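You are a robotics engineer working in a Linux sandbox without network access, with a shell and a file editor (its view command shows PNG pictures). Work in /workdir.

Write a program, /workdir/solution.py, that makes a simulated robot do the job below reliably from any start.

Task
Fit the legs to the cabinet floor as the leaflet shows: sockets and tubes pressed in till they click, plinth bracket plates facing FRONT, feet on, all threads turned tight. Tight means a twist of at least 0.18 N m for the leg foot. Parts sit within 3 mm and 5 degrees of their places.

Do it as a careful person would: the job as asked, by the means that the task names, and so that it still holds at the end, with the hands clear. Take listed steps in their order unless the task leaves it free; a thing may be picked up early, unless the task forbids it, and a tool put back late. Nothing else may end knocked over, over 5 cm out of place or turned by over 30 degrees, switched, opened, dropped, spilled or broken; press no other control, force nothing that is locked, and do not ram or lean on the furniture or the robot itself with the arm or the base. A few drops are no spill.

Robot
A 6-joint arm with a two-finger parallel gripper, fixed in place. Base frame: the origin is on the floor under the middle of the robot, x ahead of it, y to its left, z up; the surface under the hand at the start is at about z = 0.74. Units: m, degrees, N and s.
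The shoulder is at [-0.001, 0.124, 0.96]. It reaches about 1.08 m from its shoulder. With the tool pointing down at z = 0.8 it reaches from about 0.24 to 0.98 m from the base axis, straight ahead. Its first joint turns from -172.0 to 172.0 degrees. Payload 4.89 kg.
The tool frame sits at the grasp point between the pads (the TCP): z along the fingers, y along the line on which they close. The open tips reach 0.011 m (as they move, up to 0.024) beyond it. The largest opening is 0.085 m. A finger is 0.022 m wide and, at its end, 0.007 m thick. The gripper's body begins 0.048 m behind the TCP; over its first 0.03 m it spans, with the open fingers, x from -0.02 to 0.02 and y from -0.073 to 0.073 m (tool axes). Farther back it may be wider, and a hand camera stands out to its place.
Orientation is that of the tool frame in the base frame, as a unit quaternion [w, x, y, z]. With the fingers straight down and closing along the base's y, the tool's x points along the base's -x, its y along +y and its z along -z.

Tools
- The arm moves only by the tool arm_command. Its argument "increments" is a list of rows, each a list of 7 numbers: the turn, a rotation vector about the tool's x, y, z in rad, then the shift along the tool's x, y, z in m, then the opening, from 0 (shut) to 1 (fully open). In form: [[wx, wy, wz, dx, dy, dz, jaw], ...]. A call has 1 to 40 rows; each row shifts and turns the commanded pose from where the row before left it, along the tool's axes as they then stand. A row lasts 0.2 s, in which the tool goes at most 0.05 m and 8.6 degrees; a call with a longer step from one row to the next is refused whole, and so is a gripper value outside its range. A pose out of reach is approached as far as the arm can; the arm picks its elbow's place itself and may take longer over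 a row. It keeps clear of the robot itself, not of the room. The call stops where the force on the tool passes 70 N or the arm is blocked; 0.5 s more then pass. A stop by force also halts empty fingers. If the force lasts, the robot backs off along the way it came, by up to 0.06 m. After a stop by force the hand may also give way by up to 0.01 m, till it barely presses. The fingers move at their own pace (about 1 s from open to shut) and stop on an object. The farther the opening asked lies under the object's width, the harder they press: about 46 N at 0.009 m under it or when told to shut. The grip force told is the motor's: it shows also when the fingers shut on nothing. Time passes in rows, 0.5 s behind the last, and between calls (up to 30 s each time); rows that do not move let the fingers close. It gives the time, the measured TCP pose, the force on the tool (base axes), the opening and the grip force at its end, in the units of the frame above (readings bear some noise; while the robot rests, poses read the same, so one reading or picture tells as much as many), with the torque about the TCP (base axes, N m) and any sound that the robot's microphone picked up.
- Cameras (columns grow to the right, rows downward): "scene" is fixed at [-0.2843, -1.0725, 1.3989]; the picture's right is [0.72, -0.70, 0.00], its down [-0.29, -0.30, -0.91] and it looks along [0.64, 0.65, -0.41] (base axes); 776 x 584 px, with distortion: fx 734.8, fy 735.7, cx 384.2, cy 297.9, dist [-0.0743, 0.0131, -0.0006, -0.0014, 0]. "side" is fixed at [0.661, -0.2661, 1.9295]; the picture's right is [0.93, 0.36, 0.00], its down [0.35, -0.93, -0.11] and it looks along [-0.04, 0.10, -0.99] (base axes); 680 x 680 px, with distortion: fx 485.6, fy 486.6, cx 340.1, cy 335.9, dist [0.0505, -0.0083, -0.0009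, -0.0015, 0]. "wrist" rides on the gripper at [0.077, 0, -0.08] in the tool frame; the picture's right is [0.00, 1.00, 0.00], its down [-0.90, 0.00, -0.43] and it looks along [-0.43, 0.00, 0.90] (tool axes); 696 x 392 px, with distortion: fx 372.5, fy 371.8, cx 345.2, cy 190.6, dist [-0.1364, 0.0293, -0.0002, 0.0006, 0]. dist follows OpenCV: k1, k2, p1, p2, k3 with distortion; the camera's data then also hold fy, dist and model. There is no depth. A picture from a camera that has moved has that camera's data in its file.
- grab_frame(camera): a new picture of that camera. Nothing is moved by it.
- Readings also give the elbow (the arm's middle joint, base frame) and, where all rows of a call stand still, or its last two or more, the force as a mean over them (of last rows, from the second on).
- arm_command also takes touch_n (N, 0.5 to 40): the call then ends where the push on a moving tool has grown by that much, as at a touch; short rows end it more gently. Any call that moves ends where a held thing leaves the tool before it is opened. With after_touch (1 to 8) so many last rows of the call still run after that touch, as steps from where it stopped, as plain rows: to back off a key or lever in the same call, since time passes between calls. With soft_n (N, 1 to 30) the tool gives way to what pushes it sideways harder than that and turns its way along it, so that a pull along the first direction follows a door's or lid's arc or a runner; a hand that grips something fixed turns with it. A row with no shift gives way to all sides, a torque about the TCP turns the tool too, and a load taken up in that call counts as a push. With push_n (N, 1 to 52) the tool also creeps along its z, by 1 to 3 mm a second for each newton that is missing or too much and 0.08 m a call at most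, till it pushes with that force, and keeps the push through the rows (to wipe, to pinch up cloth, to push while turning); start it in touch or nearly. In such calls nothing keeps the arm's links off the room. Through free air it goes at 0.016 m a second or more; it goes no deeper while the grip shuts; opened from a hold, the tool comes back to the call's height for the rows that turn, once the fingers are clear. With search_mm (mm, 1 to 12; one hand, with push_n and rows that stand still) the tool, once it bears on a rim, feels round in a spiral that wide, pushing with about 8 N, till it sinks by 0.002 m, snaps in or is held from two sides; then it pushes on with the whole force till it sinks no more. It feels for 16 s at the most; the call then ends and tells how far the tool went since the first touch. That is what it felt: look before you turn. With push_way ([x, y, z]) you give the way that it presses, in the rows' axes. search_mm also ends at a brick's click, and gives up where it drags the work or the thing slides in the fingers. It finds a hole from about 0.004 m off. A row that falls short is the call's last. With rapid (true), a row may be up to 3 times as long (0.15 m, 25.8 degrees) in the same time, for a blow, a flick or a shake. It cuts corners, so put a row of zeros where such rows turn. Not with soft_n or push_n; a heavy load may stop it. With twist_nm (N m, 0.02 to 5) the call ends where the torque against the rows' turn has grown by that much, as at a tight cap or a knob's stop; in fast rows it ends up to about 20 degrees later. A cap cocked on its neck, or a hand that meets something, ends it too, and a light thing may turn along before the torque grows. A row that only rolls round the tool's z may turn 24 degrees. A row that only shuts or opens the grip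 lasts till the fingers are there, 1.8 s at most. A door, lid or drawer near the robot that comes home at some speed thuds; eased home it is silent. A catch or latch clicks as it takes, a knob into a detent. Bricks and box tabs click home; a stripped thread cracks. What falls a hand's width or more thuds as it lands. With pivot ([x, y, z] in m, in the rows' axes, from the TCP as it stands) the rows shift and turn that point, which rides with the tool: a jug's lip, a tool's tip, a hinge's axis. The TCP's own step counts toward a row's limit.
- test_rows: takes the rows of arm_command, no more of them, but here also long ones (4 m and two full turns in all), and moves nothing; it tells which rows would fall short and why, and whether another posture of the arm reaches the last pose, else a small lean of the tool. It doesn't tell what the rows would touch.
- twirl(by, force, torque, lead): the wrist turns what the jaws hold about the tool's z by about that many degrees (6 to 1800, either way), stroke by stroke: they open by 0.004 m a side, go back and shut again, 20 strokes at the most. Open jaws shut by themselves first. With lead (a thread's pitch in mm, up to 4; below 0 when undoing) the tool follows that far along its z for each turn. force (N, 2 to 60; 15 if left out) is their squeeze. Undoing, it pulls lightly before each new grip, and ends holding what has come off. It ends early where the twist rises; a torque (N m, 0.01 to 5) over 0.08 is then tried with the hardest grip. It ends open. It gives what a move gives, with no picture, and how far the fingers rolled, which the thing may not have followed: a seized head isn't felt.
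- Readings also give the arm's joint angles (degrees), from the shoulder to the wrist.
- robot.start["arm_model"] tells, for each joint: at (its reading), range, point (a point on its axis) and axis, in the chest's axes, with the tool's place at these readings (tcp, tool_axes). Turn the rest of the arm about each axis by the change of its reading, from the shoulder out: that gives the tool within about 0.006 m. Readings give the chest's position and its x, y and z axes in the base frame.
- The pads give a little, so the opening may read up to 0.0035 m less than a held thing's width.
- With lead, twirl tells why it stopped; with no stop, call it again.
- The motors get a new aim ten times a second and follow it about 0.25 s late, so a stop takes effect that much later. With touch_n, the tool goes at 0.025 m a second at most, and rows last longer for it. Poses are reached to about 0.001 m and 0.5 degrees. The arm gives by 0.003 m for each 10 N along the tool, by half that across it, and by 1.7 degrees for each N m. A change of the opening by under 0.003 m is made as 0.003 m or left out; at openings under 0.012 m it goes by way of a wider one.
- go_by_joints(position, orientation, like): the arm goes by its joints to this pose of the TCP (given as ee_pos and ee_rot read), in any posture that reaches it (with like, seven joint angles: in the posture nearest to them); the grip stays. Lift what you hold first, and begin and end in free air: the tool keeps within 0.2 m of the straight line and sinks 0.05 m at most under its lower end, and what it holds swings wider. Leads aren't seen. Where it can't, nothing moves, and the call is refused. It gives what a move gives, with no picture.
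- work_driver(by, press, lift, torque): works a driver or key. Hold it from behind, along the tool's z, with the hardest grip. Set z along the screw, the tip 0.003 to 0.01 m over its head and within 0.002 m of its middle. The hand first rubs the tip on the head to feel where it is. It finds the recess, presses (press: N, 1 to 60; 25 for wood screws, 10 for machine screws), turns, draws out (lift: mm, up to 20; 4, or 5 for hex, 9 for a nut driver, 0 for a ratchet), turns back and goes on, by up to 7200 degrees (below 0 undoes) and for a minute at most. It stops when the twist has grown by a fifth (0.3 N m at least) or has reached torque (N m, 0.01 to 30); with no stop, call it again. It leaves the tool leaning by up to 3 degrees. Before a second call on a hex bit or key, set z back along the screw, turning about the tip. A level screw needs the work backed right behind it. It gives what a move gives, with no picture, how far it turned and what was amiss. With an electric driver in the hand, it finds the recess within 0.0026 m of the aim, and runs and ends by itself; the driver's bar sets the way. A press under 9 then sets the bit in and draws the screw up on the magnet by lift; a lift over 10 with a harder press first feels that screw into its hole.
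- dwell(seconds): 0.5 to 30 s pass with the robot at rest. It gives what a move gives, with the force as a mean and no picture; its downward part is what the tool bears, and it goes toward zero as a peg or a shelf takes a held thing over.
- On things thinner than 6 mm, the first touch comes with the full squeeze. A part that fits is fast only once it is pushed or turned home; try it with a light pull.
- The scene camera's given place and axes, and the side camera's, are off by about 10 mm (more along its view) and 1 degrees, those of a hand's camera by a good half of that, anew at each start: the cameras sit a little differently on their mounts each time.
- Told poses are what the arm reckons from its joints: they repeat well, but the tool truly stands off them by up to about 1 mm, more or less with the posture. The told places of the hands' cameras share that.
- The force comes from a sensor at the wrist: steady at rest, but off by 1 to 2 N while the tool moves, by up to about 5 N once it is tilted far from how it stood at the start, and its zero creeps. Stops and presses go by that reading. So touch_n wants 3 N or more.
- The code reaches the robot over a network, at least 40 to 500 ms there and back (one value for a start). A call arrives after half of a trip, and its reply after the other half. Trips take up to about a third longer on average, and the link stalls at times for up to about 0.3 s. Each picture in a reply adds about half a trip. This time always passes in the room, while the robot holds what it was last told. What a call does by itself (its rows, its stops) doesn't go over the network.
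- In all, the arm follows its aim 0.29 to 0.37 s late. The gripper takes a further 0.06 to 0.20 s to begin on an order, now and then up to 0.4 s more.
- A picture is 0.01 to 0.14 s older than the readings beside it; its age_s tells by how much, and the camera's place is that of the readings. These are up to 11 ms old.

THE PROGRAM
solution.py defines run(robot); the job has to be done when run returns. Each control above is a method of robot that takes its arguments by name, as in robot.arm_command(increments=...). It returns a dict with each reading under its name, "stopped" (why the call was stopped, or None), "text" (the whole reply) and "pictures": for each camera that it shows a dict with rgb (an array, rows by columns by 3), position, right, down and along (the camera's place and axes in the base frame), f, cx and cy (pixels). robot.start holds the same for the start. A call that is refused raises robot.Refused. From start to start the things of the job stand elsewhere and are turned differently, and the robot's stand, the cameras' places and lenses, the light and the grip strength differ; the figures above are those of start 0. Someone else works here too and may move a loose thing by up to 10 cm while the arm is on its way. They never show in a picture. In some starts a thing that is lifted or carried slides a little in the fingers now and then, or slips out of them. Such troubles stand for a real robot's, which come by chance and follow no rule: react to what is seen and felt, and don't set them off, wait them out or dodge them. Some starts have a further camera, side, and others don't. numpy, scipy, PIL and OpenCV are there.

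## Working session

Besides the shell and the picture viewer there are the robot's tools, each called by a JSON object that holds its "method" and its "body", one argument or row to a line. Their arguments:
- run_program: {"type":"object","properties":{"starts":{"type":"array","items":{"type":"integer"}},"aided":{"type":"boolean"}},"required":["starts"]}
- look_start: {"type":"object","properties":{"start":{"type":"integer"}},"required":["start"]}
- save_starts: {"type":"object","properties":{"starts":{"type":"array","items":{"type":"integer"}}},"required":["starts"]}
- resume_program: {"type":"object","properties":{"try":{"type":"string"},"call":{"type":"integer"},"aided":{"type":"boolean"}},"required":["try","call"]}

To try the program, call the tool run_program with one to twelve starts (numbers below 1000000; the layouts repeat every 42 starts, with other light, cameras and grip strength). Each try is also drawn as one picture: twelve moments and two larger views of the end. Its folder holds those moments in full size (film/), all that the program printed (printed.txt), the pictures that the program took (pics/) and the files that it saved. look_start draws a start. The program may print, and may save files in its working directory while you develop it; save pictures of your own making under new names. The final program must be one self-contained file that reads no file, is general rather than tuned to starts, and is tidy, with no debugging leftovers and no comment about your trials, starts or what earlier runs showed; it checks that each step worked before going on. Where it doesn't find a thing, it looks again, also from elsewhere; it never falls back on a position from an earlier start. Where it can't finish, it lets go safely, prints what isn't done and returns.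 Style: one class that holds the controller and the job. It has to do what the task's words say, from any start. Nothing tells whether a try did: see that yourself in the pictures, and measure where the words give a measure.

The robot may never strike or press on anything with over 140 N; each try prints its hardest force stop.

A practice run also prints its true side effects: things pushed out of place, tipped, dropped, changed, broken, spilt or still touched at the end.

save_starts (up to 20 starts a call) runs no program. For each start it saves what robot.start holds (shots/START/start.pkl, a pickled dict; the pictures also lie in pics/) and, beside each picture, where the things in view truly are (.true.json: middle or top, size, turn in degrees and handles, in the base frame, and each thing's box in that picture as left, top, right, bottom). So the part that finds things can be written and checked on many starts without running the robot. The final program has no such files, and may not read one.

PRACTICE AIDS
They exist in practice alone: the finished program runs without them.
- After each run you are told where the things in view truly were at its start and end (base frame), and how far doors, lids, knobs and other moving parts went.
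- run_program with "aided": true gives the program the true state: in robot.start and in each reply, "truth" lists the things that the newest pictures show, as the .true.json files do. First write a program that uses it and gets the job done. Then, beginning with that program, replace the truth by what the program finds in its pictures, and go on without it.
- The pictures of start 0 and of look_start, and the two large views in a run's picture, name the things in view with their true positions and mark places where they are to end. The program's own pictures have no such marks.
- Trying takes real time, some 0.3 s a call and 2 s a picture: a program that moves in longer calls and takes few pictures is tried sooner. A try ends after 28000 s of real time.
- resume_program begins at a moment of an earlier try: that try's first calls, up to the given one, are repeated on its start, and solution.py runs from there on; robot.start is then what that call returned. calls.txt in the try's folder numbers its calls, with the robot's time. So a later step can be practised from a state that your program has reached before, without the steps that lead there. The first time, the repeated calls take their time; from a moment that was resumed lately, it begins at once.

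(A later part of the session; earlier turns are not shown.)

```bash
cd /workdir; ls -la . dev dev/src tmp runs | head -120
```

```text
.:
total 48
drwxr-xr-x  8 agent agent  4096 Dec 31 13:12 .
drwxr-xr-x 22 root  root   4096 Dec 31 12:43 ..
drwxr-xr-x  3 agent agent  4096 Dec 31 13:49 dev
drwxr-xr-x  2 agent agent  4096 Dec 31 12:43 pics
drwxr-xr-x 19 agent agent  4096 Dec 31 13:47 runs
drwxr-xr-x 32 agent agent  4096 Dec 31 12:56 shots
-rw-r--r--  1 agent agent 10338 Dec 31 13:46 solution.py
drwxr-xr-x  3 agent agent  4096 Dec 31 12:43 start0
drwxr-xr-x  2 agent agent  4096 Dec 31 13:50 tmp

dev:
total 52
drwxr-xr-x 3 agent agent 4096 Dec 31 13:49 .
drwxr-xr-x 8 agent agent 4096 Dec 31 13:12 ..
-rw-r--r-- 1 agent agent 3579 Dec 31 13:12 base.py
-rw-r--r-- 1 agent agent 1019 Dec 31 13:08 cam.py
-rw-r--r-- 1 agent agent 1042 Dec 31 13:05 e1.py
-rw-r--r-- 1 agent agent  968 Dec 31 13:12 e2.py
-rw-r--r-- 1 agent agent 2810 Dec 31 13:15 e3.py
-rw-r--r-- 1 agent agent  556 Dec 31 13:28 e4.py
-rw-r--r-- 1 agent agent  859 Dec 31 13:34 e5.py
-rw-r--r-- 1 agent agent 3306 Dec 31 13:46 e6.py
-rw-r--r-- 1 agent agent  791 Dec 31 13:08 mont.py
-rw-r--r-- 1 agent agent 2153 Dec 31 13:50 off.py
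drwxr-xr-x 2 agent agent 4096 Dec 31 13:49 src

dev/src:
total 44
drwxr-xr-x 2 agent agent  4096 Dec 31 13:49 .
drwxr-xr-x 3 agent agent  4096 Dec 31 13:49 ..
-rw-r--r-- 1 agent agent  2264 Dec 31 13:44 00_head.py
-rw-r--r-- 1 agent agent  4844 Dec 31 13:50 10_geometry.py
-rw-r--r-- 1 agent agent  6042 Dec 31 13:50 20_models.py
-rw-r--r-- 1 agent agent 13973 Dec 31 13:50 40_see.py

runs:
total 76
drwxr-xr-x 19 agent agent 4096 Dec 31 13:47 .
drwxr-xr-x  8 agent agent 4096 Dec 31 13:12 ..
drwxr-xr-x  4 agent agent 4096 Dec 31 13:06 003_start1
drwxr-xr-x  4 agent agent 4096 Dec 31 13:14 004_start1
drwxr-xr-x  4 agent agent 4096 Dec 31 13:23 005_start1
drwxr-xr-x  4 agent agent 4096 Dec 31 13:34 006_start1
drwxr-xr-x  4 agent agent 4096 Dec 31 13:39 007_start1
drwxr-xr-x  4 agent agent 4096 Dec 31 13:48 008_start10
drwxr-xr-x  4 agent agent 4096 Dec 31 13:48 008_start14
drwxr-xr-x  4 agent agent 4096 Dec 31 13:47 008_start17
drwxr-xr-x  4 agent agent 4096 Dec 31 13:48 008_start2
drwxr-xr-x  4 agent agent 4096 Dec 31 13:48 008_start20
drwxr-xr-x  4 agent agent 4096 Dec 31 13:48 008_start21
drwxr-xr-x  4 agent agent 4096 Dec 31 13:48 008_start22
drwxr-xr-x  4 agent agent 4096 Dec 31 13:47 008_start23
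drwxr-xr-x  4 agent agent 4096 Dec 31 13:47 008_start26
drwxr-xr-x  4 agent agent 4096 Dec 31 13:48 008_start29
drwxr-xr-x  4 agent agent 4096 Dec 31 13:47 008_start5
drwxr-xr-x  4 agent agent 4096 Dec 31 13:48 008_start8

tmp:
total 33424
drwxr-xr-x 2 agent agent    4096 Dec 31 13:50 .
drwxr-xr-x 8 agent agent    4096 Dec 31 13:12 ..
-rw-r--r-- 1 agent agent 2484569 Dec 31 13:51 a.png
-rw-r--r-- 1 agent agent 3255833 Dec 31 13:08 b.png
-rw-r--r-- 1 agent agent 1832976 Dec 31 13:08 c.png
-rw-r--r-- 1 agent agent    1978 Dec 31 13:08 cal.py
-rw-r--r-- 1 agent agent    1234 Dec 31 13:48 col.py
-rw-r--r-- 1 agent agent     176 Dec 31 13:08 e1.npy
-rw-r--r-- 1 agent agent    2397 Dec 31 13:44 ff.py
-rw-r--r-- 1 agent agent   95613 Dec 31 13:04 lay.png
-rw-r--r-- 1 agent agent    1485 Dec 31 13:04 lay.py
-rw-r--r-- 1 agent agent 2436700 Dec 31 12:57 scene_0.png
-rw-r--r-- 1 agent agent 2426430 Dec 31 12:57 scene_12.png
-rw-r--r-- 1 agent agent 2407927 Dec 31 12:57 scene_18.png
-rw-r--r-- 1 agent agent 2434552 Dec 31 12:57 scene_24.png
-rw-r--r-- 1 agent agent 2379196 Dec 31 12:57 scene_6.png
-rw-r--r-- 1 agent agent 2929477 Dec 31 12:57 side_0.png
-rw-r--r-- 1 agent agent 2862367 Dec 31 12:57 side_12.png
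-rw-r--r-- 1 agent agent 2754587 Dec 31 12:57 side_18.png
-rw-r--r-- 1 agent agent 2968898 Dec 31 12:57 side_24.png
-rw-r--r-- 1 agent agent 2891968 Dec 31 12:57 side_6.png
-rw-r--r-- 1 agent agent     710 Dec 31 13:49 t1.py
-rw-r--r-- 1 agent agent     505 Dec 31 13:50 t2.py
-rw-r--r-- 1 agent agent     326 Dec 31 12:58 truth.py
```

```bash
cd /workdir; cat dev/src/00_head.py dev/src/10_geometry.py dev/src/20_models.py
```

```text
"""Fits sockets, tubes, plinth brackets and feet to a cabinet floor.

Poses are 4 x 4 matrices in the base frame. The bench frame lies on the table under the middle
of the cabinet floor, with x pointing away from FRONT. A part's z is its axis, upward as fitted.
"""
from itertools import product
from types import SimpleNamespace as Record

import cv2
import numpy as np
from scipy.ndimage import gaussian_filter1d
from scipy.optimize import least_squares
from scipy.spatial.transform import Rotation

TABLE = 0.74
FLOOR = np.array([0.280, 0.364, 0.018])
HOLES = [(0.09, 0.135), (0.09, -0.135), (-0.08, 0.135), (-0.08, -0.135)]
FRONT_LEGS = (2, 3)
TRAYS = [(-0.06, 0.32), (-0.06, -0.32)]

SHOULDER = np.array([0.06, 0.0, 0.96])
UPPER_ARM, FOREARM, SIDE_STEP, WRIST, HAND = 0.425, 0.392, 0.134, 0.100, 0.242
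JOINT_LOW = np.radians([-160, -80, 14, -55, 18, -168])
JOINT_HIGH = np.radians([160, 105, 155, 260, 162, 168])
DOWN = np.diag([-1.0, 1.0, -1.0, 1.0])
FULL_OPEN = 0.085


def shift(x=0.0, y=0.0, z=0.0):
    pose = np.eye(4)
    pose[:3, 3] = x, y, z
    return pose


def turn(axis, degrees):
    i, j = {"x": (1, 2), "y": (2, 0), "z": (0, 1)}[axis]
    c, s = np.cos(np.radians(degrees)), np.sin(np.radians(degrees))
    pose = np.eye(4)
    pose[i, i], pose[i, j], pose[j, i], pose[j, j] = c, -s, s, c
    return pose


def motion(vector):
    """The pose given by a shift and a rotation vector."""
    pose = shift(*vector[:3])
    pose[:3, :3] = cv2.Rodrigues(np.array(vector[3:6], float))[0]
    return pose


def nudged(pose, vector):
    """The pose shifted, and turned about its own origin, along the base's axes."""
    moved = pose.copy()
    moved[:3, :3] = motion(vector)[:3, :3] @ pose[:3, :3]
    moved[:3, 3] += vector[:3]
    return moved


def apply(pose, points):
    return np.asarray(points) @ pose[:3, :3].T + pose[:3, 3]


def heading(pose, axis=0):
    return np.degrees(np.arctan2(pose[1, axis], pose[0, axis]))


def lean(pose):
    return np.degrees(np.arccos(np.clip(pose[2, 2], -1, 1)))


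def wrapped(degrees):
    return (degrees + 180) % 360 - 180


def ramp(value, zero, one):
    return np.clip((value - zero) / (one - zero), 0, 1)


inverse = np.linalg.inv
CAMERA = shift(0.077, 0, -0.08) @ turn("y", -25.46) @ turn("z", 90)


# ---------------------------------------------------------------------------------- shapes

def box(x, y, z, frame=np.eye(4)):
    """A solid between these bounds of the frame."""
    bounds = np.array([x, y, z], float)
    return Record(pose=frame @ shift(*bounds.mean(1)), half=np.ptp(bounds, axis=1) / 2, round=False)


def cylinder(radius, bottom, top):
    solid = box((-radius, radius), (-radius, radius), (bottom, top))
    solid.round = True
    return solid


def placed(solids, pose):
    return [Record(pose=pose @ s.pose, half=s.half, round=s.round) for s in solids]


def corners(solid, count=40):
    """The points whose convex hull is the solid."""
    if solid.round:
        angle = np.arange(count) * 2 * np.pi / count
        unit = np.c_[np.tile(np.cos(angle), 2), np.tile(np.sin(angle), 2), np.repeat([-1, 1], count)]
    else:
        unit = np.array(list(product((-1, 1), repeat=3)))
    return apply(solid.pose, unit * solid.half)


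def distance(solid, points):
    """Signed distance of the points from the solid."""
    local = np.abs((points - solid.pose[:3, 3]) @ solid.pose[:3, :3])
    beyond = local - solid.half
    if solid.round:
        beyond = np.c_[np.hypot(local[:, 0], local[:, 1]) - solid.half[0], beyond[:, 2]]
    return np.linalg.norm(np.maximum(beyond, 0), axis=1) + np.minimum(beyond.max(1), 0)


# ------------------------------------------------------------------------------ kinematics

def joints(pose):
    """The joint angles for a tool pose, or None where it is out of easy reach."""
    x, y, z = pose[:3, 3] - HAND * pose[:3, 2] - SHOULDER
    if np.hypot(x, y) < 0.22:
        return None
    pan = np.arctan2(y, x) - np.arcsin(SIDE_STEP / np.hypot(x, y))
    m = turn("z", -np.degrees(pan)) @ pose @ DOWN
    pitch = np.arctan2(m[0, 2], m[2, 2])
    out = np.sqrt(x * x + y * y - SIDE_STEP ** 2) - WRIST * np.cos(pitch)
    up = z + WRIST * np.sin(pitch)
    bend = (out ** 2 + up ** 2 - UPPER_ARM ** 2 - FOREARM ** 2) / (2 * UPPER_ARM * FOREARM)
    if abs(bend) > 1:
        return None
    elbow = np.arccos(bend)
    lift = np.arctan2(out, up) - np.arctan2(FOREARM * np.sin(elbow), UPPER_ARM + FOREARM * bend)
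    q = np.array([pan, lift, elbow, lift + elbow - pitch,
                  np.arccos(np.clip(-m[1, 2], -1, 1)), -np.arctan2(m[1, 0], m[1, 1])])
    return q if (q >= JOINT_LOW).all() and (q <= JOINT_HIGH).all() else None


def arm_frames(q):
    """The frames of the elbow, the forearm's end and the tool."""
    pan, lift, bend, pitch, swing, roll = np.degrees(q)
    elbow = shift(*SHOULDER) @ turn("z", pan) @ turn("y", lift) @ shift(z=UPPER_ARM) @ turn("y", bend)
    wrist = elbow @ shift(z=FOREARM) @ turn("y", -pitch)
    tool = wrist @ shift(WRIST, SIDE_STEP) @ turn("x", 90 - swing) @ DOWN @ turn("z", roll) @ shift(z=HAND)
    return elbow, wrist, tool


def difference(start, end):
    """The turn and the shift from one pose to another, in the first one's axes."""
    step = inverse(start) @ end
    return Rotation.from_matrix(step[:3, :3]).as_rotvec(), step[:3, 3]


def line(start, end, step=0.04, degrees=8):
    """Poses along the straight way from start (left out) to end."""
    spin, way = difference(start, end)
    count = int(max(np.linalg.norm(way) / step, np.degrees(np.linalg.norm(spin)) / degrees)) + 1
    return [start @ motion(np.r_[way, spin] * (i + 1) / count) for i in range(count)]


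def swing(start, end):
    """Tool poses along the straight way in joint space from start (left out) to end."""
    count = int(np.abs(end - start) @ [24, 22, 14, 0, 0, 0] / 2 + np.abs(end - start)[3:].max() * 5) + 1
    poses = [arm_frames(start + (end - start) * i / count)[2] for i in range(count + 1)]
    while any(len(line(a, b, 0.046)) > 1 for a, b in zip(poses, poses[1:])):
        count += 1 + count // 8
        poses = [arm_frames(start + (end - start) * i / count)[2] for i in range(count + 1)]
    return poses[1:]


# -------------------------------------------------------------------------------- pictures

def project(view, points, camera=None):
    camera = view.pose if camera is None else camera
    local = (np.asarray(points, float) - camera[:3, 3]) @ camera[:3, :3]
    depth = np.maximum(local[..., 2], 0.005)
    x, y = local[..., 0] / depth, local[..., 1] / depth
    k1, k2, p1, p2, k3 = view.dist
    r = np.minimum(x * x + y * y, 2.0)
    gain = 1 + r * (k1 + r * (k2 + r * k3)) + 2 * (p1 * y + p2 * x).clip(-0.05, 0.05)
    return np.stack([x * gain + p2 * r, y * gain + p1 * r], -1) * view.focal + view.centre


def sample(image, pixels, outside=0.0):
    count = pixels.size // 2
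    grid = np.resize(np.clip(pixels, -9, 9999).astype(np.float32), (count // 256 + 1, 256, 2))
    values = cv2.remap(image, grid, None, cv2.INTER_LINEAR, borderValue=outside)
    return values.ravel()[:count].reshape(pixels.shape[:-1])


def hull(view, solid):
    """The solid's outline, anticlockwise in the picture's axes: points and their pixels."""
    points = corners(solid)
    pixels = project(view, points).astype(np.float32)
    order = cv2.convexHull(pixels, returnPoints=False).ravel()
    return points[order], pixels[order]


def paint(image, view, solids, value=1):
    for solid in solids:
        if apply(inverse(view.pose), solid.pose[:3, 3])[2] > 0.02:
            cv2.fillConvexPoly(image, (hull(view, solid)[1] * 8).astype(np.int32), value, shift=3)
    return image


def cover(view, solids, margin=0):
    """The pixels that the solids cover."""
    mask = paint(np.zeros(view.rgb.shape[:2], np.uint8), view, solids)
    return cv2.dilate(mask, np.ones((2 * margin + 1,) * 2, np.uint8)) > 0


def outline(view, solids, spacing=3.0):
    """Points on the joint outline of the solids, with their outward normals in the picture."""
    hulls = [hull(view, solid) for solid in solids]
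    found = []
    for index, (points, pixels) in enumerate(hulls):
        sides = np.roll(pixels, -1, 0) - pixels
        lengths = np.linalg.norm(sides, axis=1) + 1e-6
        along = np.r_[0, np.cumsum(lengths)]
        place = np.interp(np.arange(0.5, along[-1], max(spacing, along[-1] / 150)), along, np.arange(len(along)))
        side = np.minimum(place.astype(int), len(points) - 1)
        spots = points[side] + (np.roll(points, -1, 0) - points)[side] * (place - side)[:, None]
        normals = (sides[:, ::-1] * [1, -1] / lengths[:, None])[side]
        probes = project(view, spots) + 1.5 * normals
        free = np.ones(len(spots), bool)
        for _, other in hulls[:index] + hulls[index + 1:]:
            outward = (np.roll(other, -1, 0) - other)[:, ::-1] * [1, -1]
            free &= (probes @ outward.T > (other * outward).sum(1)).any(1)
        found.append(np.c_[spots, normals][free])
    found = np.vstack(found)
    return found[:, :3], found[:, 3:]


def find_edges(view, solids, colour, reach, hidden):
    """Where the outline truly runs: its points, their normals and the pixels found for them."""
    points, normals = outline(view, solids)
    steps = np.arange(-reach - 3, reach + 3.1, 0.5)
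    probes = project(view, points)[:, None] + steps[:, None] * normals[:, None]
    rise = gaussian_filter1d(sample(view.contrast[colour], probes), 1.5, axis=1, order=1)
    leaves = -gaussian_filter1d(sample(view.colours[colour], probes), 3.0, axis=1, order=1)
    strength = np.maximum(rise, 0) * np.clip(leaves * 12, 0.15, 1) * np.exp(-0.5 * (steps / reach) ** 2)
    strength[sample(hidden, probes, 1.0) > 0] = 0
    rows, best = np.arange(len(points)), strength[:, 6:-6].argmax(1) + 6
    for _ in range(3):
        best += rise[rows[:, None], best[:, None] + [-1, 0, 1]].argmax(1) - 1
    before, peak, after = (rise[rows, best + k] for k in (-1, 0, 1))
    offset = steps[best] + 0.25 * np.clip((after - before) / (2 * peak - before - after + 1e-9), -1, 1)
    open_view = sample(hidden, project(view, points), 1.0) == 0
    good = (strength[rows, best] > 0.002) & open_view
    return points[good], normals[good], (project(view, points) + offset[:, None] * normals)[good], open_view.sum()


# --------------------------------------------------------------------- parts, bench and hand

# Each part has its origin on its axis at half height. shade: brightness beside the bench's wood;
# rests: leans at which it can lie; seat: height of the origin over the fitted floor.
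PARTS = {
    "socket": Record(
        solids=[cylinder(0.0075, -0.0195, -0.0075), cylinder(0.029, -0.0075, -0.0035),
                cylinder(0.022, -0.0035, 0.0195)],
        colour="grey", shade=0.27, rests=(0, 28, 107, 180), seat=0.0075),
    "tube": Record(
        solids=[cylinder(0.017, -0.0475, 0.0475)],
        colour="grey", shade=0.72, rests=(0, 90), seat=0.0525),
    "bracket": Record(
        solids=[cylinder(0.022, -0.008, 0.008), box((-0.030, -0.020), (-0.006, 0.006), (-0.008, 0.008)),
                box((-0.033, -0.030), (-0.024, 0.024), (-0.009, 0.009))],
        colour="orange", shade=0.72, rests=(0, 90, -90), seat=0.0355),
    "foot": Record(
        solids=[cylinder(0.011, -0.024, -0.002), cylinder(0.020, -0.002, 0.012), cylinder(0.026, 0.012, 0.024)],
        colour="grey", shade=0.36, rests=(0, 36, 66, 180), seat=0.102),
}
FOOT_RING = [cylinder(0.021, 0.024, 0.024), cylinder(0.011, 0.024, 0.024)]
TRAY_TOP = 0.026
BOARD = box((-FLOOR[0] / 2, FLOOR[0] / 2), (-FLOOR[1] / 2, FLOOR[1] / 2), (0, FLOOR[2]))
FIXTURES = [BOARD, box((-0.157, 0.157), (-0.04, 0.04), (0, 0.012)), box((-0.04, 0.04), (-0.199, 0.199), (0, 0.012)),
            *(box((x - 0.085, x + 0.085), (y - 0.085, y + 0.085), (0, TRAY_TOP)) for x, y in TRAYS)]
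TRAY_HOLES = [(x + dx, y + dy) for x, y in TRAYS for dx, dy in product((-0.045, 0.045), repeat=2)]
TOP = box((-0.435, 0.465), (-0.65, 0.65), (-0.1, 0))
WALLS = [box((0.465, 0.8), (-2, 2), (-1, 2)), box((-2, 2), (0.68, 1), (-1, 2))]
SHEET = box((0, 0.297), (-0.21, 0.21), (-0.003, 0), turn("y", -63))
LEAFLET = [SHEET, box((0, 0.195), (-0.21, 0.21), (0, 0.004)),
           box((0.05, 0.2), (-0.19, 0.19), (-0.08, 0), turn("y", -63))]


def tip_reach(opening):
    """How far the fingertips stand beyond the TCP."""
    return np.sqrt(0.05715 ** 2 - (opening / 2 - 0.0049) ** 2) - 0.0325


def fingers(opening):
    half, tip = opening / 2, tip_reach(opening)
    return [box((-width, width), side * (half + np.array(y)), z) for side in (-1, 1) for width, y, z in (
        (0.011, (0, 0.007), (tip - 0.038, tip)),
        (0.008, (0.007, 0.0135), (tip - 0.044, tip - 0.008)),
        (0.018, (0, 0.032), (tip - 0.075, tip - 0.043)))]


IN_TRAY = {"socket": 0.0075, "foot": 0.002}
LYING_SLACK = (0.01, 0.01, 0.002, 8, 8, 15)


def resting_height(kind, pose):
    """How far the part's origin lies over its lowest point."""
    return pose[2, 3] - min(corners(solid)[:, 2].min() for solid in placed(PARTS[kind].solids, pose))


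def gap(one, other):
    return np.linalg.norm(one.pose[:3, 3] - other.pose[:3, 3])
```

```bash
cd /workdir; cat dev/src/40_see.py; cat dev/off.py tmp/t2.py tmp/truth.py
```

```text
    # ------------------------------------------------------------------------------ seeing

    def prepare(self, picture, mount):
        """The picture with its camera, and with maps of how much each pixel looks like a part."""
        told = shift(*picture["position"])
        told[:3, :3] = np.transpose([picture["right"], picture["down"], picture["along"]])
        rgb = cv2.GaussianBlur(picture["rgb"].astype(np.float32), (0, 0), 0.7) / self.cast
        warmth = np.log((rgb[..., 0] + 12) / (rgb[..., 2] + 12))
        wood = (warmth > 0.2) & (warmth < 0.6)
        red, green, blue = cv2.split(rgb / np.median(rgb[..., 1][wood] if wood.mean() > 0.02 else 0.75 * rgb))
        neutral = ramp(warmth, 0.22, 0.10)
        return Record(
            told=told, pose=told @ mount, rgb=rgb, shade=green, dist=picture.get("dist", np.zeros(5)),
            focal=np.array([picture["f"], picture.get("fy", picture["f"])]),
            centre=np.array([picture["cx"], picture["cy"]]), hidden=np.zeros(green.shape, np.float32),
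            colours={"neutral": neutral, "grey": neutral * ramp(green, 1.15, 0.95),
                     "white": ramp(warmth, 0.4, 0.2) * ramp(blue / np.percentile(blue, 97), 0.55, 0.75),
                     "orange": ramp(warmth, 0.55, 0.8),
                     "red": ramp(red / (green + 0.02), 1.3, 1.8) * ramp(green / (blue + 0.02), 1.5, 1.3)},
            contrast={"grey": red - 0.6 * blue, "orange": blue - 0.6 * red, "white": 0.5 * red - blue})

    def photo(self):
        view = self.prepare(self.robot.grab_frame(camera="wrist")["pictures"]["wrist"], self.mount)
        hand = placed(fingers(self.state["opening"]), view.told @ inverse(CAMERA))
        view.hidden = cover(view, hand, 4).astype(np.float32)
        return view

    @staticmethod
    def spot_floor(view):
        """The bench frame from the white board with its red arrow, or None."""
        cell = 0.005
        x, y = np.mgrid[-0.5:1.3:cell, -1.2:1.2:cell]
        pixels = project(view, np.dstack([x, y, np.full(x.shape, TABLE + FLOOR[2])]))
        white, red = sample(view.colours["white"], pixels, 0.5), sample(view.colours["red"], pixels)
        patch = np.mgrid[-54:55, -54:55, :1].transpose(1, 2, 3, 0)[:, :, 0] * cell
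        best, bench = 0.7, None
        for yaw in range(0, 360, 3):
            u, v, _ = apply(turn("z", -yaw), patch).transpose(2, 0, 1)
            beyond = np.maximum(abs(u) - FLOOR[0] / 2, abs(v) - FLOOR[1] / 2)
            rim, around = (beyond > -0.06) & (beyond < -0.005), (beyond > 0.005) & (beyond < 0.04)
            arrow = np.hypot(u + 0.12, v) < 0.02
            score = (cv2.filter2D(white, -1, rim / rim.sum() - around / around.sum())
                     + np.minimum(cv2.filter2D(red, -1, arrow / arrow.sum()), 0.25))
            if score.max() > best:
                best, bench = score.max(), shift(x.flat[score.argmax()], y.flat[score.argmax()], TABLE) @ turn("z", yaw)
        return bench

    @staticmethod
    def spot_hole(view, near, reach):
        """The middle of the round dark hole in the floor within reach of a point, or None."""
        cell, size = 0.0004, reach + 0.012
        patch = near + np.mgrid[-size:size:cell, -size:size:cell, :1].transpose(1, 2, 3, 0)[:, :, 0]
        shade = sample(view.shade, project(view, patch))
        around = cv2.morphologyEx(cv2.blur(shade, (7, 7)), cv2.MORPH_CLOSE, np.ones((57, 57), np.uint8))
        _, labels, blobs, _ = cv2.connectedComponentsWithStats((shade < 0.78 * around).astype(np.uint8))
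        for label, (_, _, width, height, area) in enumerate(blobs):
            if 0.0145 < width * cell < 0.0185 and abs(width - height) <= 3 and 0.73 < area / (width * height) < 0.85:
                return patch[labels == label].mean(0)
        return None

    def calibrate(self, views):
        """Finds the floor's place and how the hand camera sits on its mount from the four holes."""
        holes = np.c_[HOLES, np.full(4, FLOOR[2])]
        for reach in (0.03, 0.006):
            seen = [(view, hole, self.spot_hole(view, apply(self.bench, hole), reach))
                    for view in views for hole in holes]
            seen = [(view, hole, project(view, spot)) for view, hole, spot in seen if spot is not None]
            if len(seen) < 10:
                return False

            def errors(x):
                bench = self.bench @ motion([*x[6:8], 0, 0, 0, x[8]])
                return np.concatenate([project(view, apply(bench, hole), view.told @ motion(x[:6])) - pixel
                                       for view, hole, pixel in seen] + [x[:6] * 20])

            result = least_squares(errors, np.zeros(9), loss="soft_l1", f_scale=0.5, x_scale=0.001)
            self.mount = motion(result.x[:6])
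            self.bench = self.bench @ motion([*result.x[6:8], 0, 0, 0, result.x[8]])
            for view in views:
                view.pose = view.told @ self.mount
        return np.median(np.abs(result.fun)) < 0.7

    @staticmethod
    def coloured(views, points, colour, least=2):
        """How far each point has the colour, over the views (so many at least) that show it."""
        pixels = [project(view, points) for view in views]
        seen = np.array([sample(view.hidden, at, 1.0) == 0 for view, at in zip(views, pixels)])
        value = np.array([sample(view.colours[colour], at) for view, at in zip(views, pixels)])
        return (value * seen).sum(0) / np.maximum(seen.sum(0), least)

    def spot_leaflet(self, views):
        """The solids of the leaflet on its stand, found by the lower part of its border, or None."""
        def border(inset):
            sides = [(up, side * (0.21 - inset), 0) for up in np.arange(0.01, 0.09, 0.015) for side in (-1, 1)]
            return apply(turn("y", -63), sides + [(inset, y, 0) for y in np.linspace(-0.2, 0.2, 12)])

        places = np.mgrid[0.14:0.32:0.005, -0.25:0.25:0.005, :1].reshape(3, -1).T
        best, found = 0.5, None
        for yaw in range(-24, 25, 2):
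            inside, outside = (
                self.coloured(views, apply(self.bench, places[:, None] + apply(turn("z", yaw), border(inset))),
                              "neutral", 1).mean(1) for inset in (0.007, -0.007))
            score = inside - outside
            if score.max() > best:
                best, found = score.max(), self.bench @ shift(*places[score.argmax()]) @ turn("z", yaw)
        return None if found is None else placed(LEAFLET, found)

    @staticmethod
    def fit(model, pose, views, slack, reach=0.006, axes=np.eye(4), others=()):
        """Moves the model onto its outline in the views.

        slack: how far it may shift (m) along and turn (degrees) about the axes. others: solids
        that hide it. Gives the pose and the share of the outline that was found in its place.
        """
        basis = np.kron(np.eye(2), axes[:3, :3]) * np.r_[slack[:3], np.radians(slack[3:])]
        hidden = [np.maximum(view.hidden, cover(view, others, 2)) for view in views]
        x, share = np.zeros(6), 0.0
        for scale in (1, 0.7, 0.4, 0.2, 0):
            now = nudged(pose, basis @ x)
            steps = [nudged(pose, basis @ (x + 0.01 * unit)) @ inverse(now) for unit in np.eye(6)]
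            rows, total = [], 0
            for view, mask in zip(views, hidden):
                pixels = max(2.5, scale * reach * view.focal[0] / np.linalg.norm(now[:3, 3] - view.pose[:3, 3]))
                points, normals, found, count = find_edges(view, placed(model.solids, now), model.colour, pixels, mask)
                rows.append(np.transpose([((project(view, apply(step, points)) - found) * normals).sum(1)
                                          for step in [np.eye(4), *steps]]))
                total += count
            rows = np.vstack(rows)
            if len(rows) < 12:
                return pose, 0.0
            slopes, change = (rows[:, 1:] - rows[:, :1]) * 100, np.zeros(6)
            for width in (8, 4, 2, 1, 0.7):
                error = rows[:, 0] + slopes @ change
                weighted = slopes.T * 0.25 / (1 + (error / max(width * scale * 2, 0.7)) ** 2)
                change = -np.linalg.solve(weighted @ slopes + np.eye(6), weighted @ rows[:, 0] + x)
            x += change
            share = (np.abs(rows[:, 0] + slopes @ change) < 1.5).sum() / total
        return nudged(pose, basis @ x), share

    @staticmethod
    def likeness(kind, pose, view):
        """The pixels that the part would cover, and how well each of them suits it (0 to 1)."""
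        model = PARTS[kind]
        shade = paint(np.zeros_like(view.shade), view, placed(model.solids, pose), model.shade)
        if kind == "foot" and apply(inverse(pose), view.pose[:3, 3])[2] > 0.024:
            for disc, value in zip(placed(FOOT_RING, pose), (0.8, model.shade)):
                paint(shade, view, [disc], value)
        where = np.flatnonzero(shade > view.hidden)
        error = np.abs(np.log((view.shade.flat[where] + 0.1) / (shade.flat[where] + 0.1)))
        return where, view.colours[model.colour].flat[where] * (1 - 0.6 * ramp(error, 0.15, 0.7))

    def guesses(self, views):
        """Rough poses at which parts could lie on the bench, going by the colours in the views."""
        low, high = corners(TOP)[[0, -1]]
        grid = np.mgrid[low[0]:high[0]:0.005, low[1]:high[1]:0.005, :1]
        cells, shape, ring = grid.reshape(3, -1).T, grid.shape[1:3], corners(cylinder(0.018, 0, 0), 8)[:8]
        for solid in FIXTURES[::-1]:
            cells[distance(solid, cells + [0, 0, 0.001]) < 0, 2] = 2 * solid.half[2]
        cells = apply(self.bench, cells)

        found = []
        for kind, model in PARTS.items():
            inner = np.vstack([0.88 * corners(s, 6) + 0.12 * s.pose[:3, 3] for s in model.solids])
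            near = cv2.dilate(self.coloured(views, cells + [0, 0, 0.015], model.colour).reshape(shape),
                              np.ones((9, 9), np.uint8)) > 0.7
            for tilt in model.rests:
                rest = turn("y", tilt)
                spots = cells[near.ravel()] + [0, 0, resting_height(kind, rest)]
                spots = spots[self.coloured(views, spots[:, None] + ring, model.colour).mean(1) > 0.4]
                yaws = range(0, 360, 15) if tilt % 180 or kind == "bracket" else [0]
                scores = np.array([self.coloured(views, spots[:, None] + apply(turn("z", yaw) @ rest, inner), model.colour).mean(1)
                                   for yaw in yaws] if len(spots) else [[0]])
                while scores.max() > 0.62:
                    yaw, spot = np.unravel_index(scores.argmax(), scores.shape)
                    found.append((kind, shift(*spots[spot]) @ turn("z", yaws[yaw]) @ rest))
                    alike = np.abs(wrapped(np.array(yaws) - yaws[yaw])) < 50
                    scores[np.ix_(alike, np.linalg.norm(spots - spots[spot], axis=1) < 0.02)] = 0
        for x, y in TRAY_HOLES:
            found += [(kind, self.bench @ shift(x, y, TRAY_TOP + z)) for kind, z in IN_TRAY.items()]
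        return found

    def bench_only(self, view):
        """The view with the leaflet and all that lies beyond the bench top left out."""
        tiles = np.mgrid[-1:1:14j, -1:1:20j, 1:2].reshape(3, -1).T * TOP.half
        grid = project(view, apply(self.bench @ TOP.pose, tiles)).reshape(14, 20, 2).clip(-9999, 9999)
        top = np.zeros(view.hidden.shape, np.uint8)
        for i, j in product(range(13), range(19)):
            cv2.fillConvexPoly(top, grid[[i, i + 1, i + 1, i], [j, j, j + 1, j + 1]].astype(np.int32), 1)
        beyond = (cv2.erode(top, np.ones((7, 7), np.uint8)) == 0) | cover(view, self.leaflet, 5)
        return Record(**{**vars(view), "hidden": np.maximum(view.hidden, beyond)})

    def find_parts(self, views):
        """The loose parts that best explain the views, taken one by one."""
        views = [self.bench_only(view) for view in views]
        explained = [cover(view, self.solids(self.fitted), 2) for view in views]
        guesses = [Record(kind=kind, pose=pose, refined=False) for kind, pose in self.guesses(views)]
        for guess in guesses:
            guess.pixels = [self.likeness(guess.kind, guess.pose, view) for view in views]

        def gain(guess):
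            """The newly explained area, in square millimetres a view."""
            total, shown = 0.0, []
            for view, done, (where, suits) in zip(views, explained, guess.pixels):
                area = (1000 * apply(inverse(view.pose), guess.pose[:3, 3])[2] / view.focal[0]) ** 2
                worth = (suits - 0.6) / 0.4
                total += area * np.where(done.flat[where], np.minimum(worth, 0) / 4, worth).sum()
                shown.append(area * len(where))
            return total / max(2.0, sum(shown) / max(*shown, 1.0))

        found = []
        while guesses:
            gains = [gain(guess) for guess in guesses]
            guesses = [guesses[i] for i in np.argsort(gains)[::-1] if gains[i] > -400]
            rough = [guess for guess in guesses if gap(guess, guesses[0]) < 0.03][:6]
            rough = [guess for guess in rough if not guess.refined]
            for guess in rough:
                guess.pose, guess.share = self.fit(PARTS[guess.kind], guess.pose, views, LYING_SLACK)
                guess.pixels, guess.refined = [self.likeness(guess.kind, guess.pose, view) for view in views], True
            if guesses and not rough:
                best = guesses.pop(0)
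                if gain(best) > 350 and best.share > 0.4:
                    found.append(Record(kind=best.kind, pose=best.pose, views=views, gain=gain(best), share=best.share))
                    explained = [done | cover(view, self.solids([best]), 2) for view, done in zip(views, explained)]
                    guesses = [guess for guess in guesses if gap(guess, best) > 0.028]
        return found

    @staticmethod
    def solids(parts):
        return [solid for part in parts for solid in placed(PARTS[part.kind].solids, part.pose)]
import pickle,sys,time
sys.path.insert(0,'/workdir/tmp'); from truth import things
S='/workdir/dev/src/'
exec(open(S+'00_head.py').read()+open(S+'10_geometry.py').read()+open(S+'20_models.py').read()+'\nclass P:\n'+open(S+'40_see.py').read())
def tbench(s):
    S=[t for t in things(s) if t['name']=='leg socket']; c=np.mean([t['centre'][:2] for t in S],0)
    return shift(*c,TABLE)@turn('z',S[0]['yaw']+90)@shift(.06,-.32)
def load(s):
    B,pics=pickle.load(open(f'/workdir/runs/008_start{s}/pics.pkl','rb'))
    p=P(); p.bench=B; p.cast=np.ones(3,np.float32); p.mount=np.eye(4); p.fitted=[]; p.leaflet=[]; p.state={'opening':.085}
    def ph(i):
        p.robot=Record(grab_frame=lambda camera:{'pictures':{'wrist':pics[i]}}); return p.photo()
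    V=[ph(i) for i in range(7)]; p.ok=p.calibrate(V)
    u=project(V[1],apply(p.bench,(0,0,.018))).astype(int); w=V[1].rgb[u[1]-20:u[1]+20,u[0]-20:u[0]+20].mean((0,1)); p.cast=w/w[1]
    return p,[ph(i) for i in range(len(pics))]
SETS=(2,5,8,10,14,17,20,21,22,23,26,29)
def draw(view,items,sc=2):
    im=cv2.resize((255*(view.rgb[:,:,::-1].clip(0,255)/255)**.7).astype(np.uint8),None,fx=sc,fy=sc,interpolation=cv2.INTER_CUBIC)
    for solids,col in items:
        pts,_=outline(view,solids)
        for u in ((project(view,pts)+.5)*sc-.5).round().astype(int):
            if 0<=u[0]<im.shape[1] and 0<=u[1]<im.shape[0]: im[u[1],u[0]]=col
    return im
def compare(s,found,side):
    B=tbench(s); T=[t for t in things(s) if t['name'].split()[0] in('leg','plinth')]; o=[]
    for f in found:
        t=min(T,key=lambda t:np.linalg.norm(f.pose[:3,3]-t['centre'])); c=f.pose[:3,3]-(.0055*f.pose[:3,0] if f.kind=='bracket' else 0)
        d=(c-t['centre'])*1e3; t['hit']=1; da=lean(f.pose)-t['tilt']
        if f.kind=='bracket': da=wrapped(heading(f.pose)-t['yaw']-90)
        bad=f.kind not in t['name'] or np.linalg.norm(d)>3.5 or abs(da)>6
        o.append('%s%d/%.1f'%(f.kind[0],f.gain,f.share)+(' BAD%s%d'%(d.round(),da) if bad else ''))
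    for t in T:
        if 'hit' not in t and (t['name'] in('leg tube','leg socket'))==(side=='L'): o.append('MISS '+t['name']+str(t['tilt']))
    return ' '.join(o)
exec(open('dev/off.py').read())
ims=[]
for s in SETS:
    p,V=load(s); t=time.time(); p.leaflet=p.spot_leaflet(V[:5]+V[7:13])
    for side,vs in(('L',V[10:13]),('R',V[7:10])):
        t=time.time(); F=p.find_parts(vs+V[:1]); print(s,side,'%.0fs'%(time.time()-t),compare(s,F,side),flush=True)
        if s in(2,10,20): ims.append(draw(vs[0 if side=='L' else 2],[(p.solids([f]),(0,255,0)) for f in F]+[(p.leaflet,(0,0,255))],1.2))
cv2.imwrite('tmp/a.png',np.vstack([np.hstack(ims[i:i+2]) for i in(0,2,4)]))
import json,glob,numpy as np
def things(s):
    out=[]
    for f in glob.glob(f'/workdir/shots/{s}/pics/*.true.json'):
        for t in json.load(open(f))['things']:
            if not any(o['name']==t['name'] and np.allclose(o['centre'],t['centre']) for o in out): out.append(t)
    return sorted(out,key=lambda t:t['name'])
```

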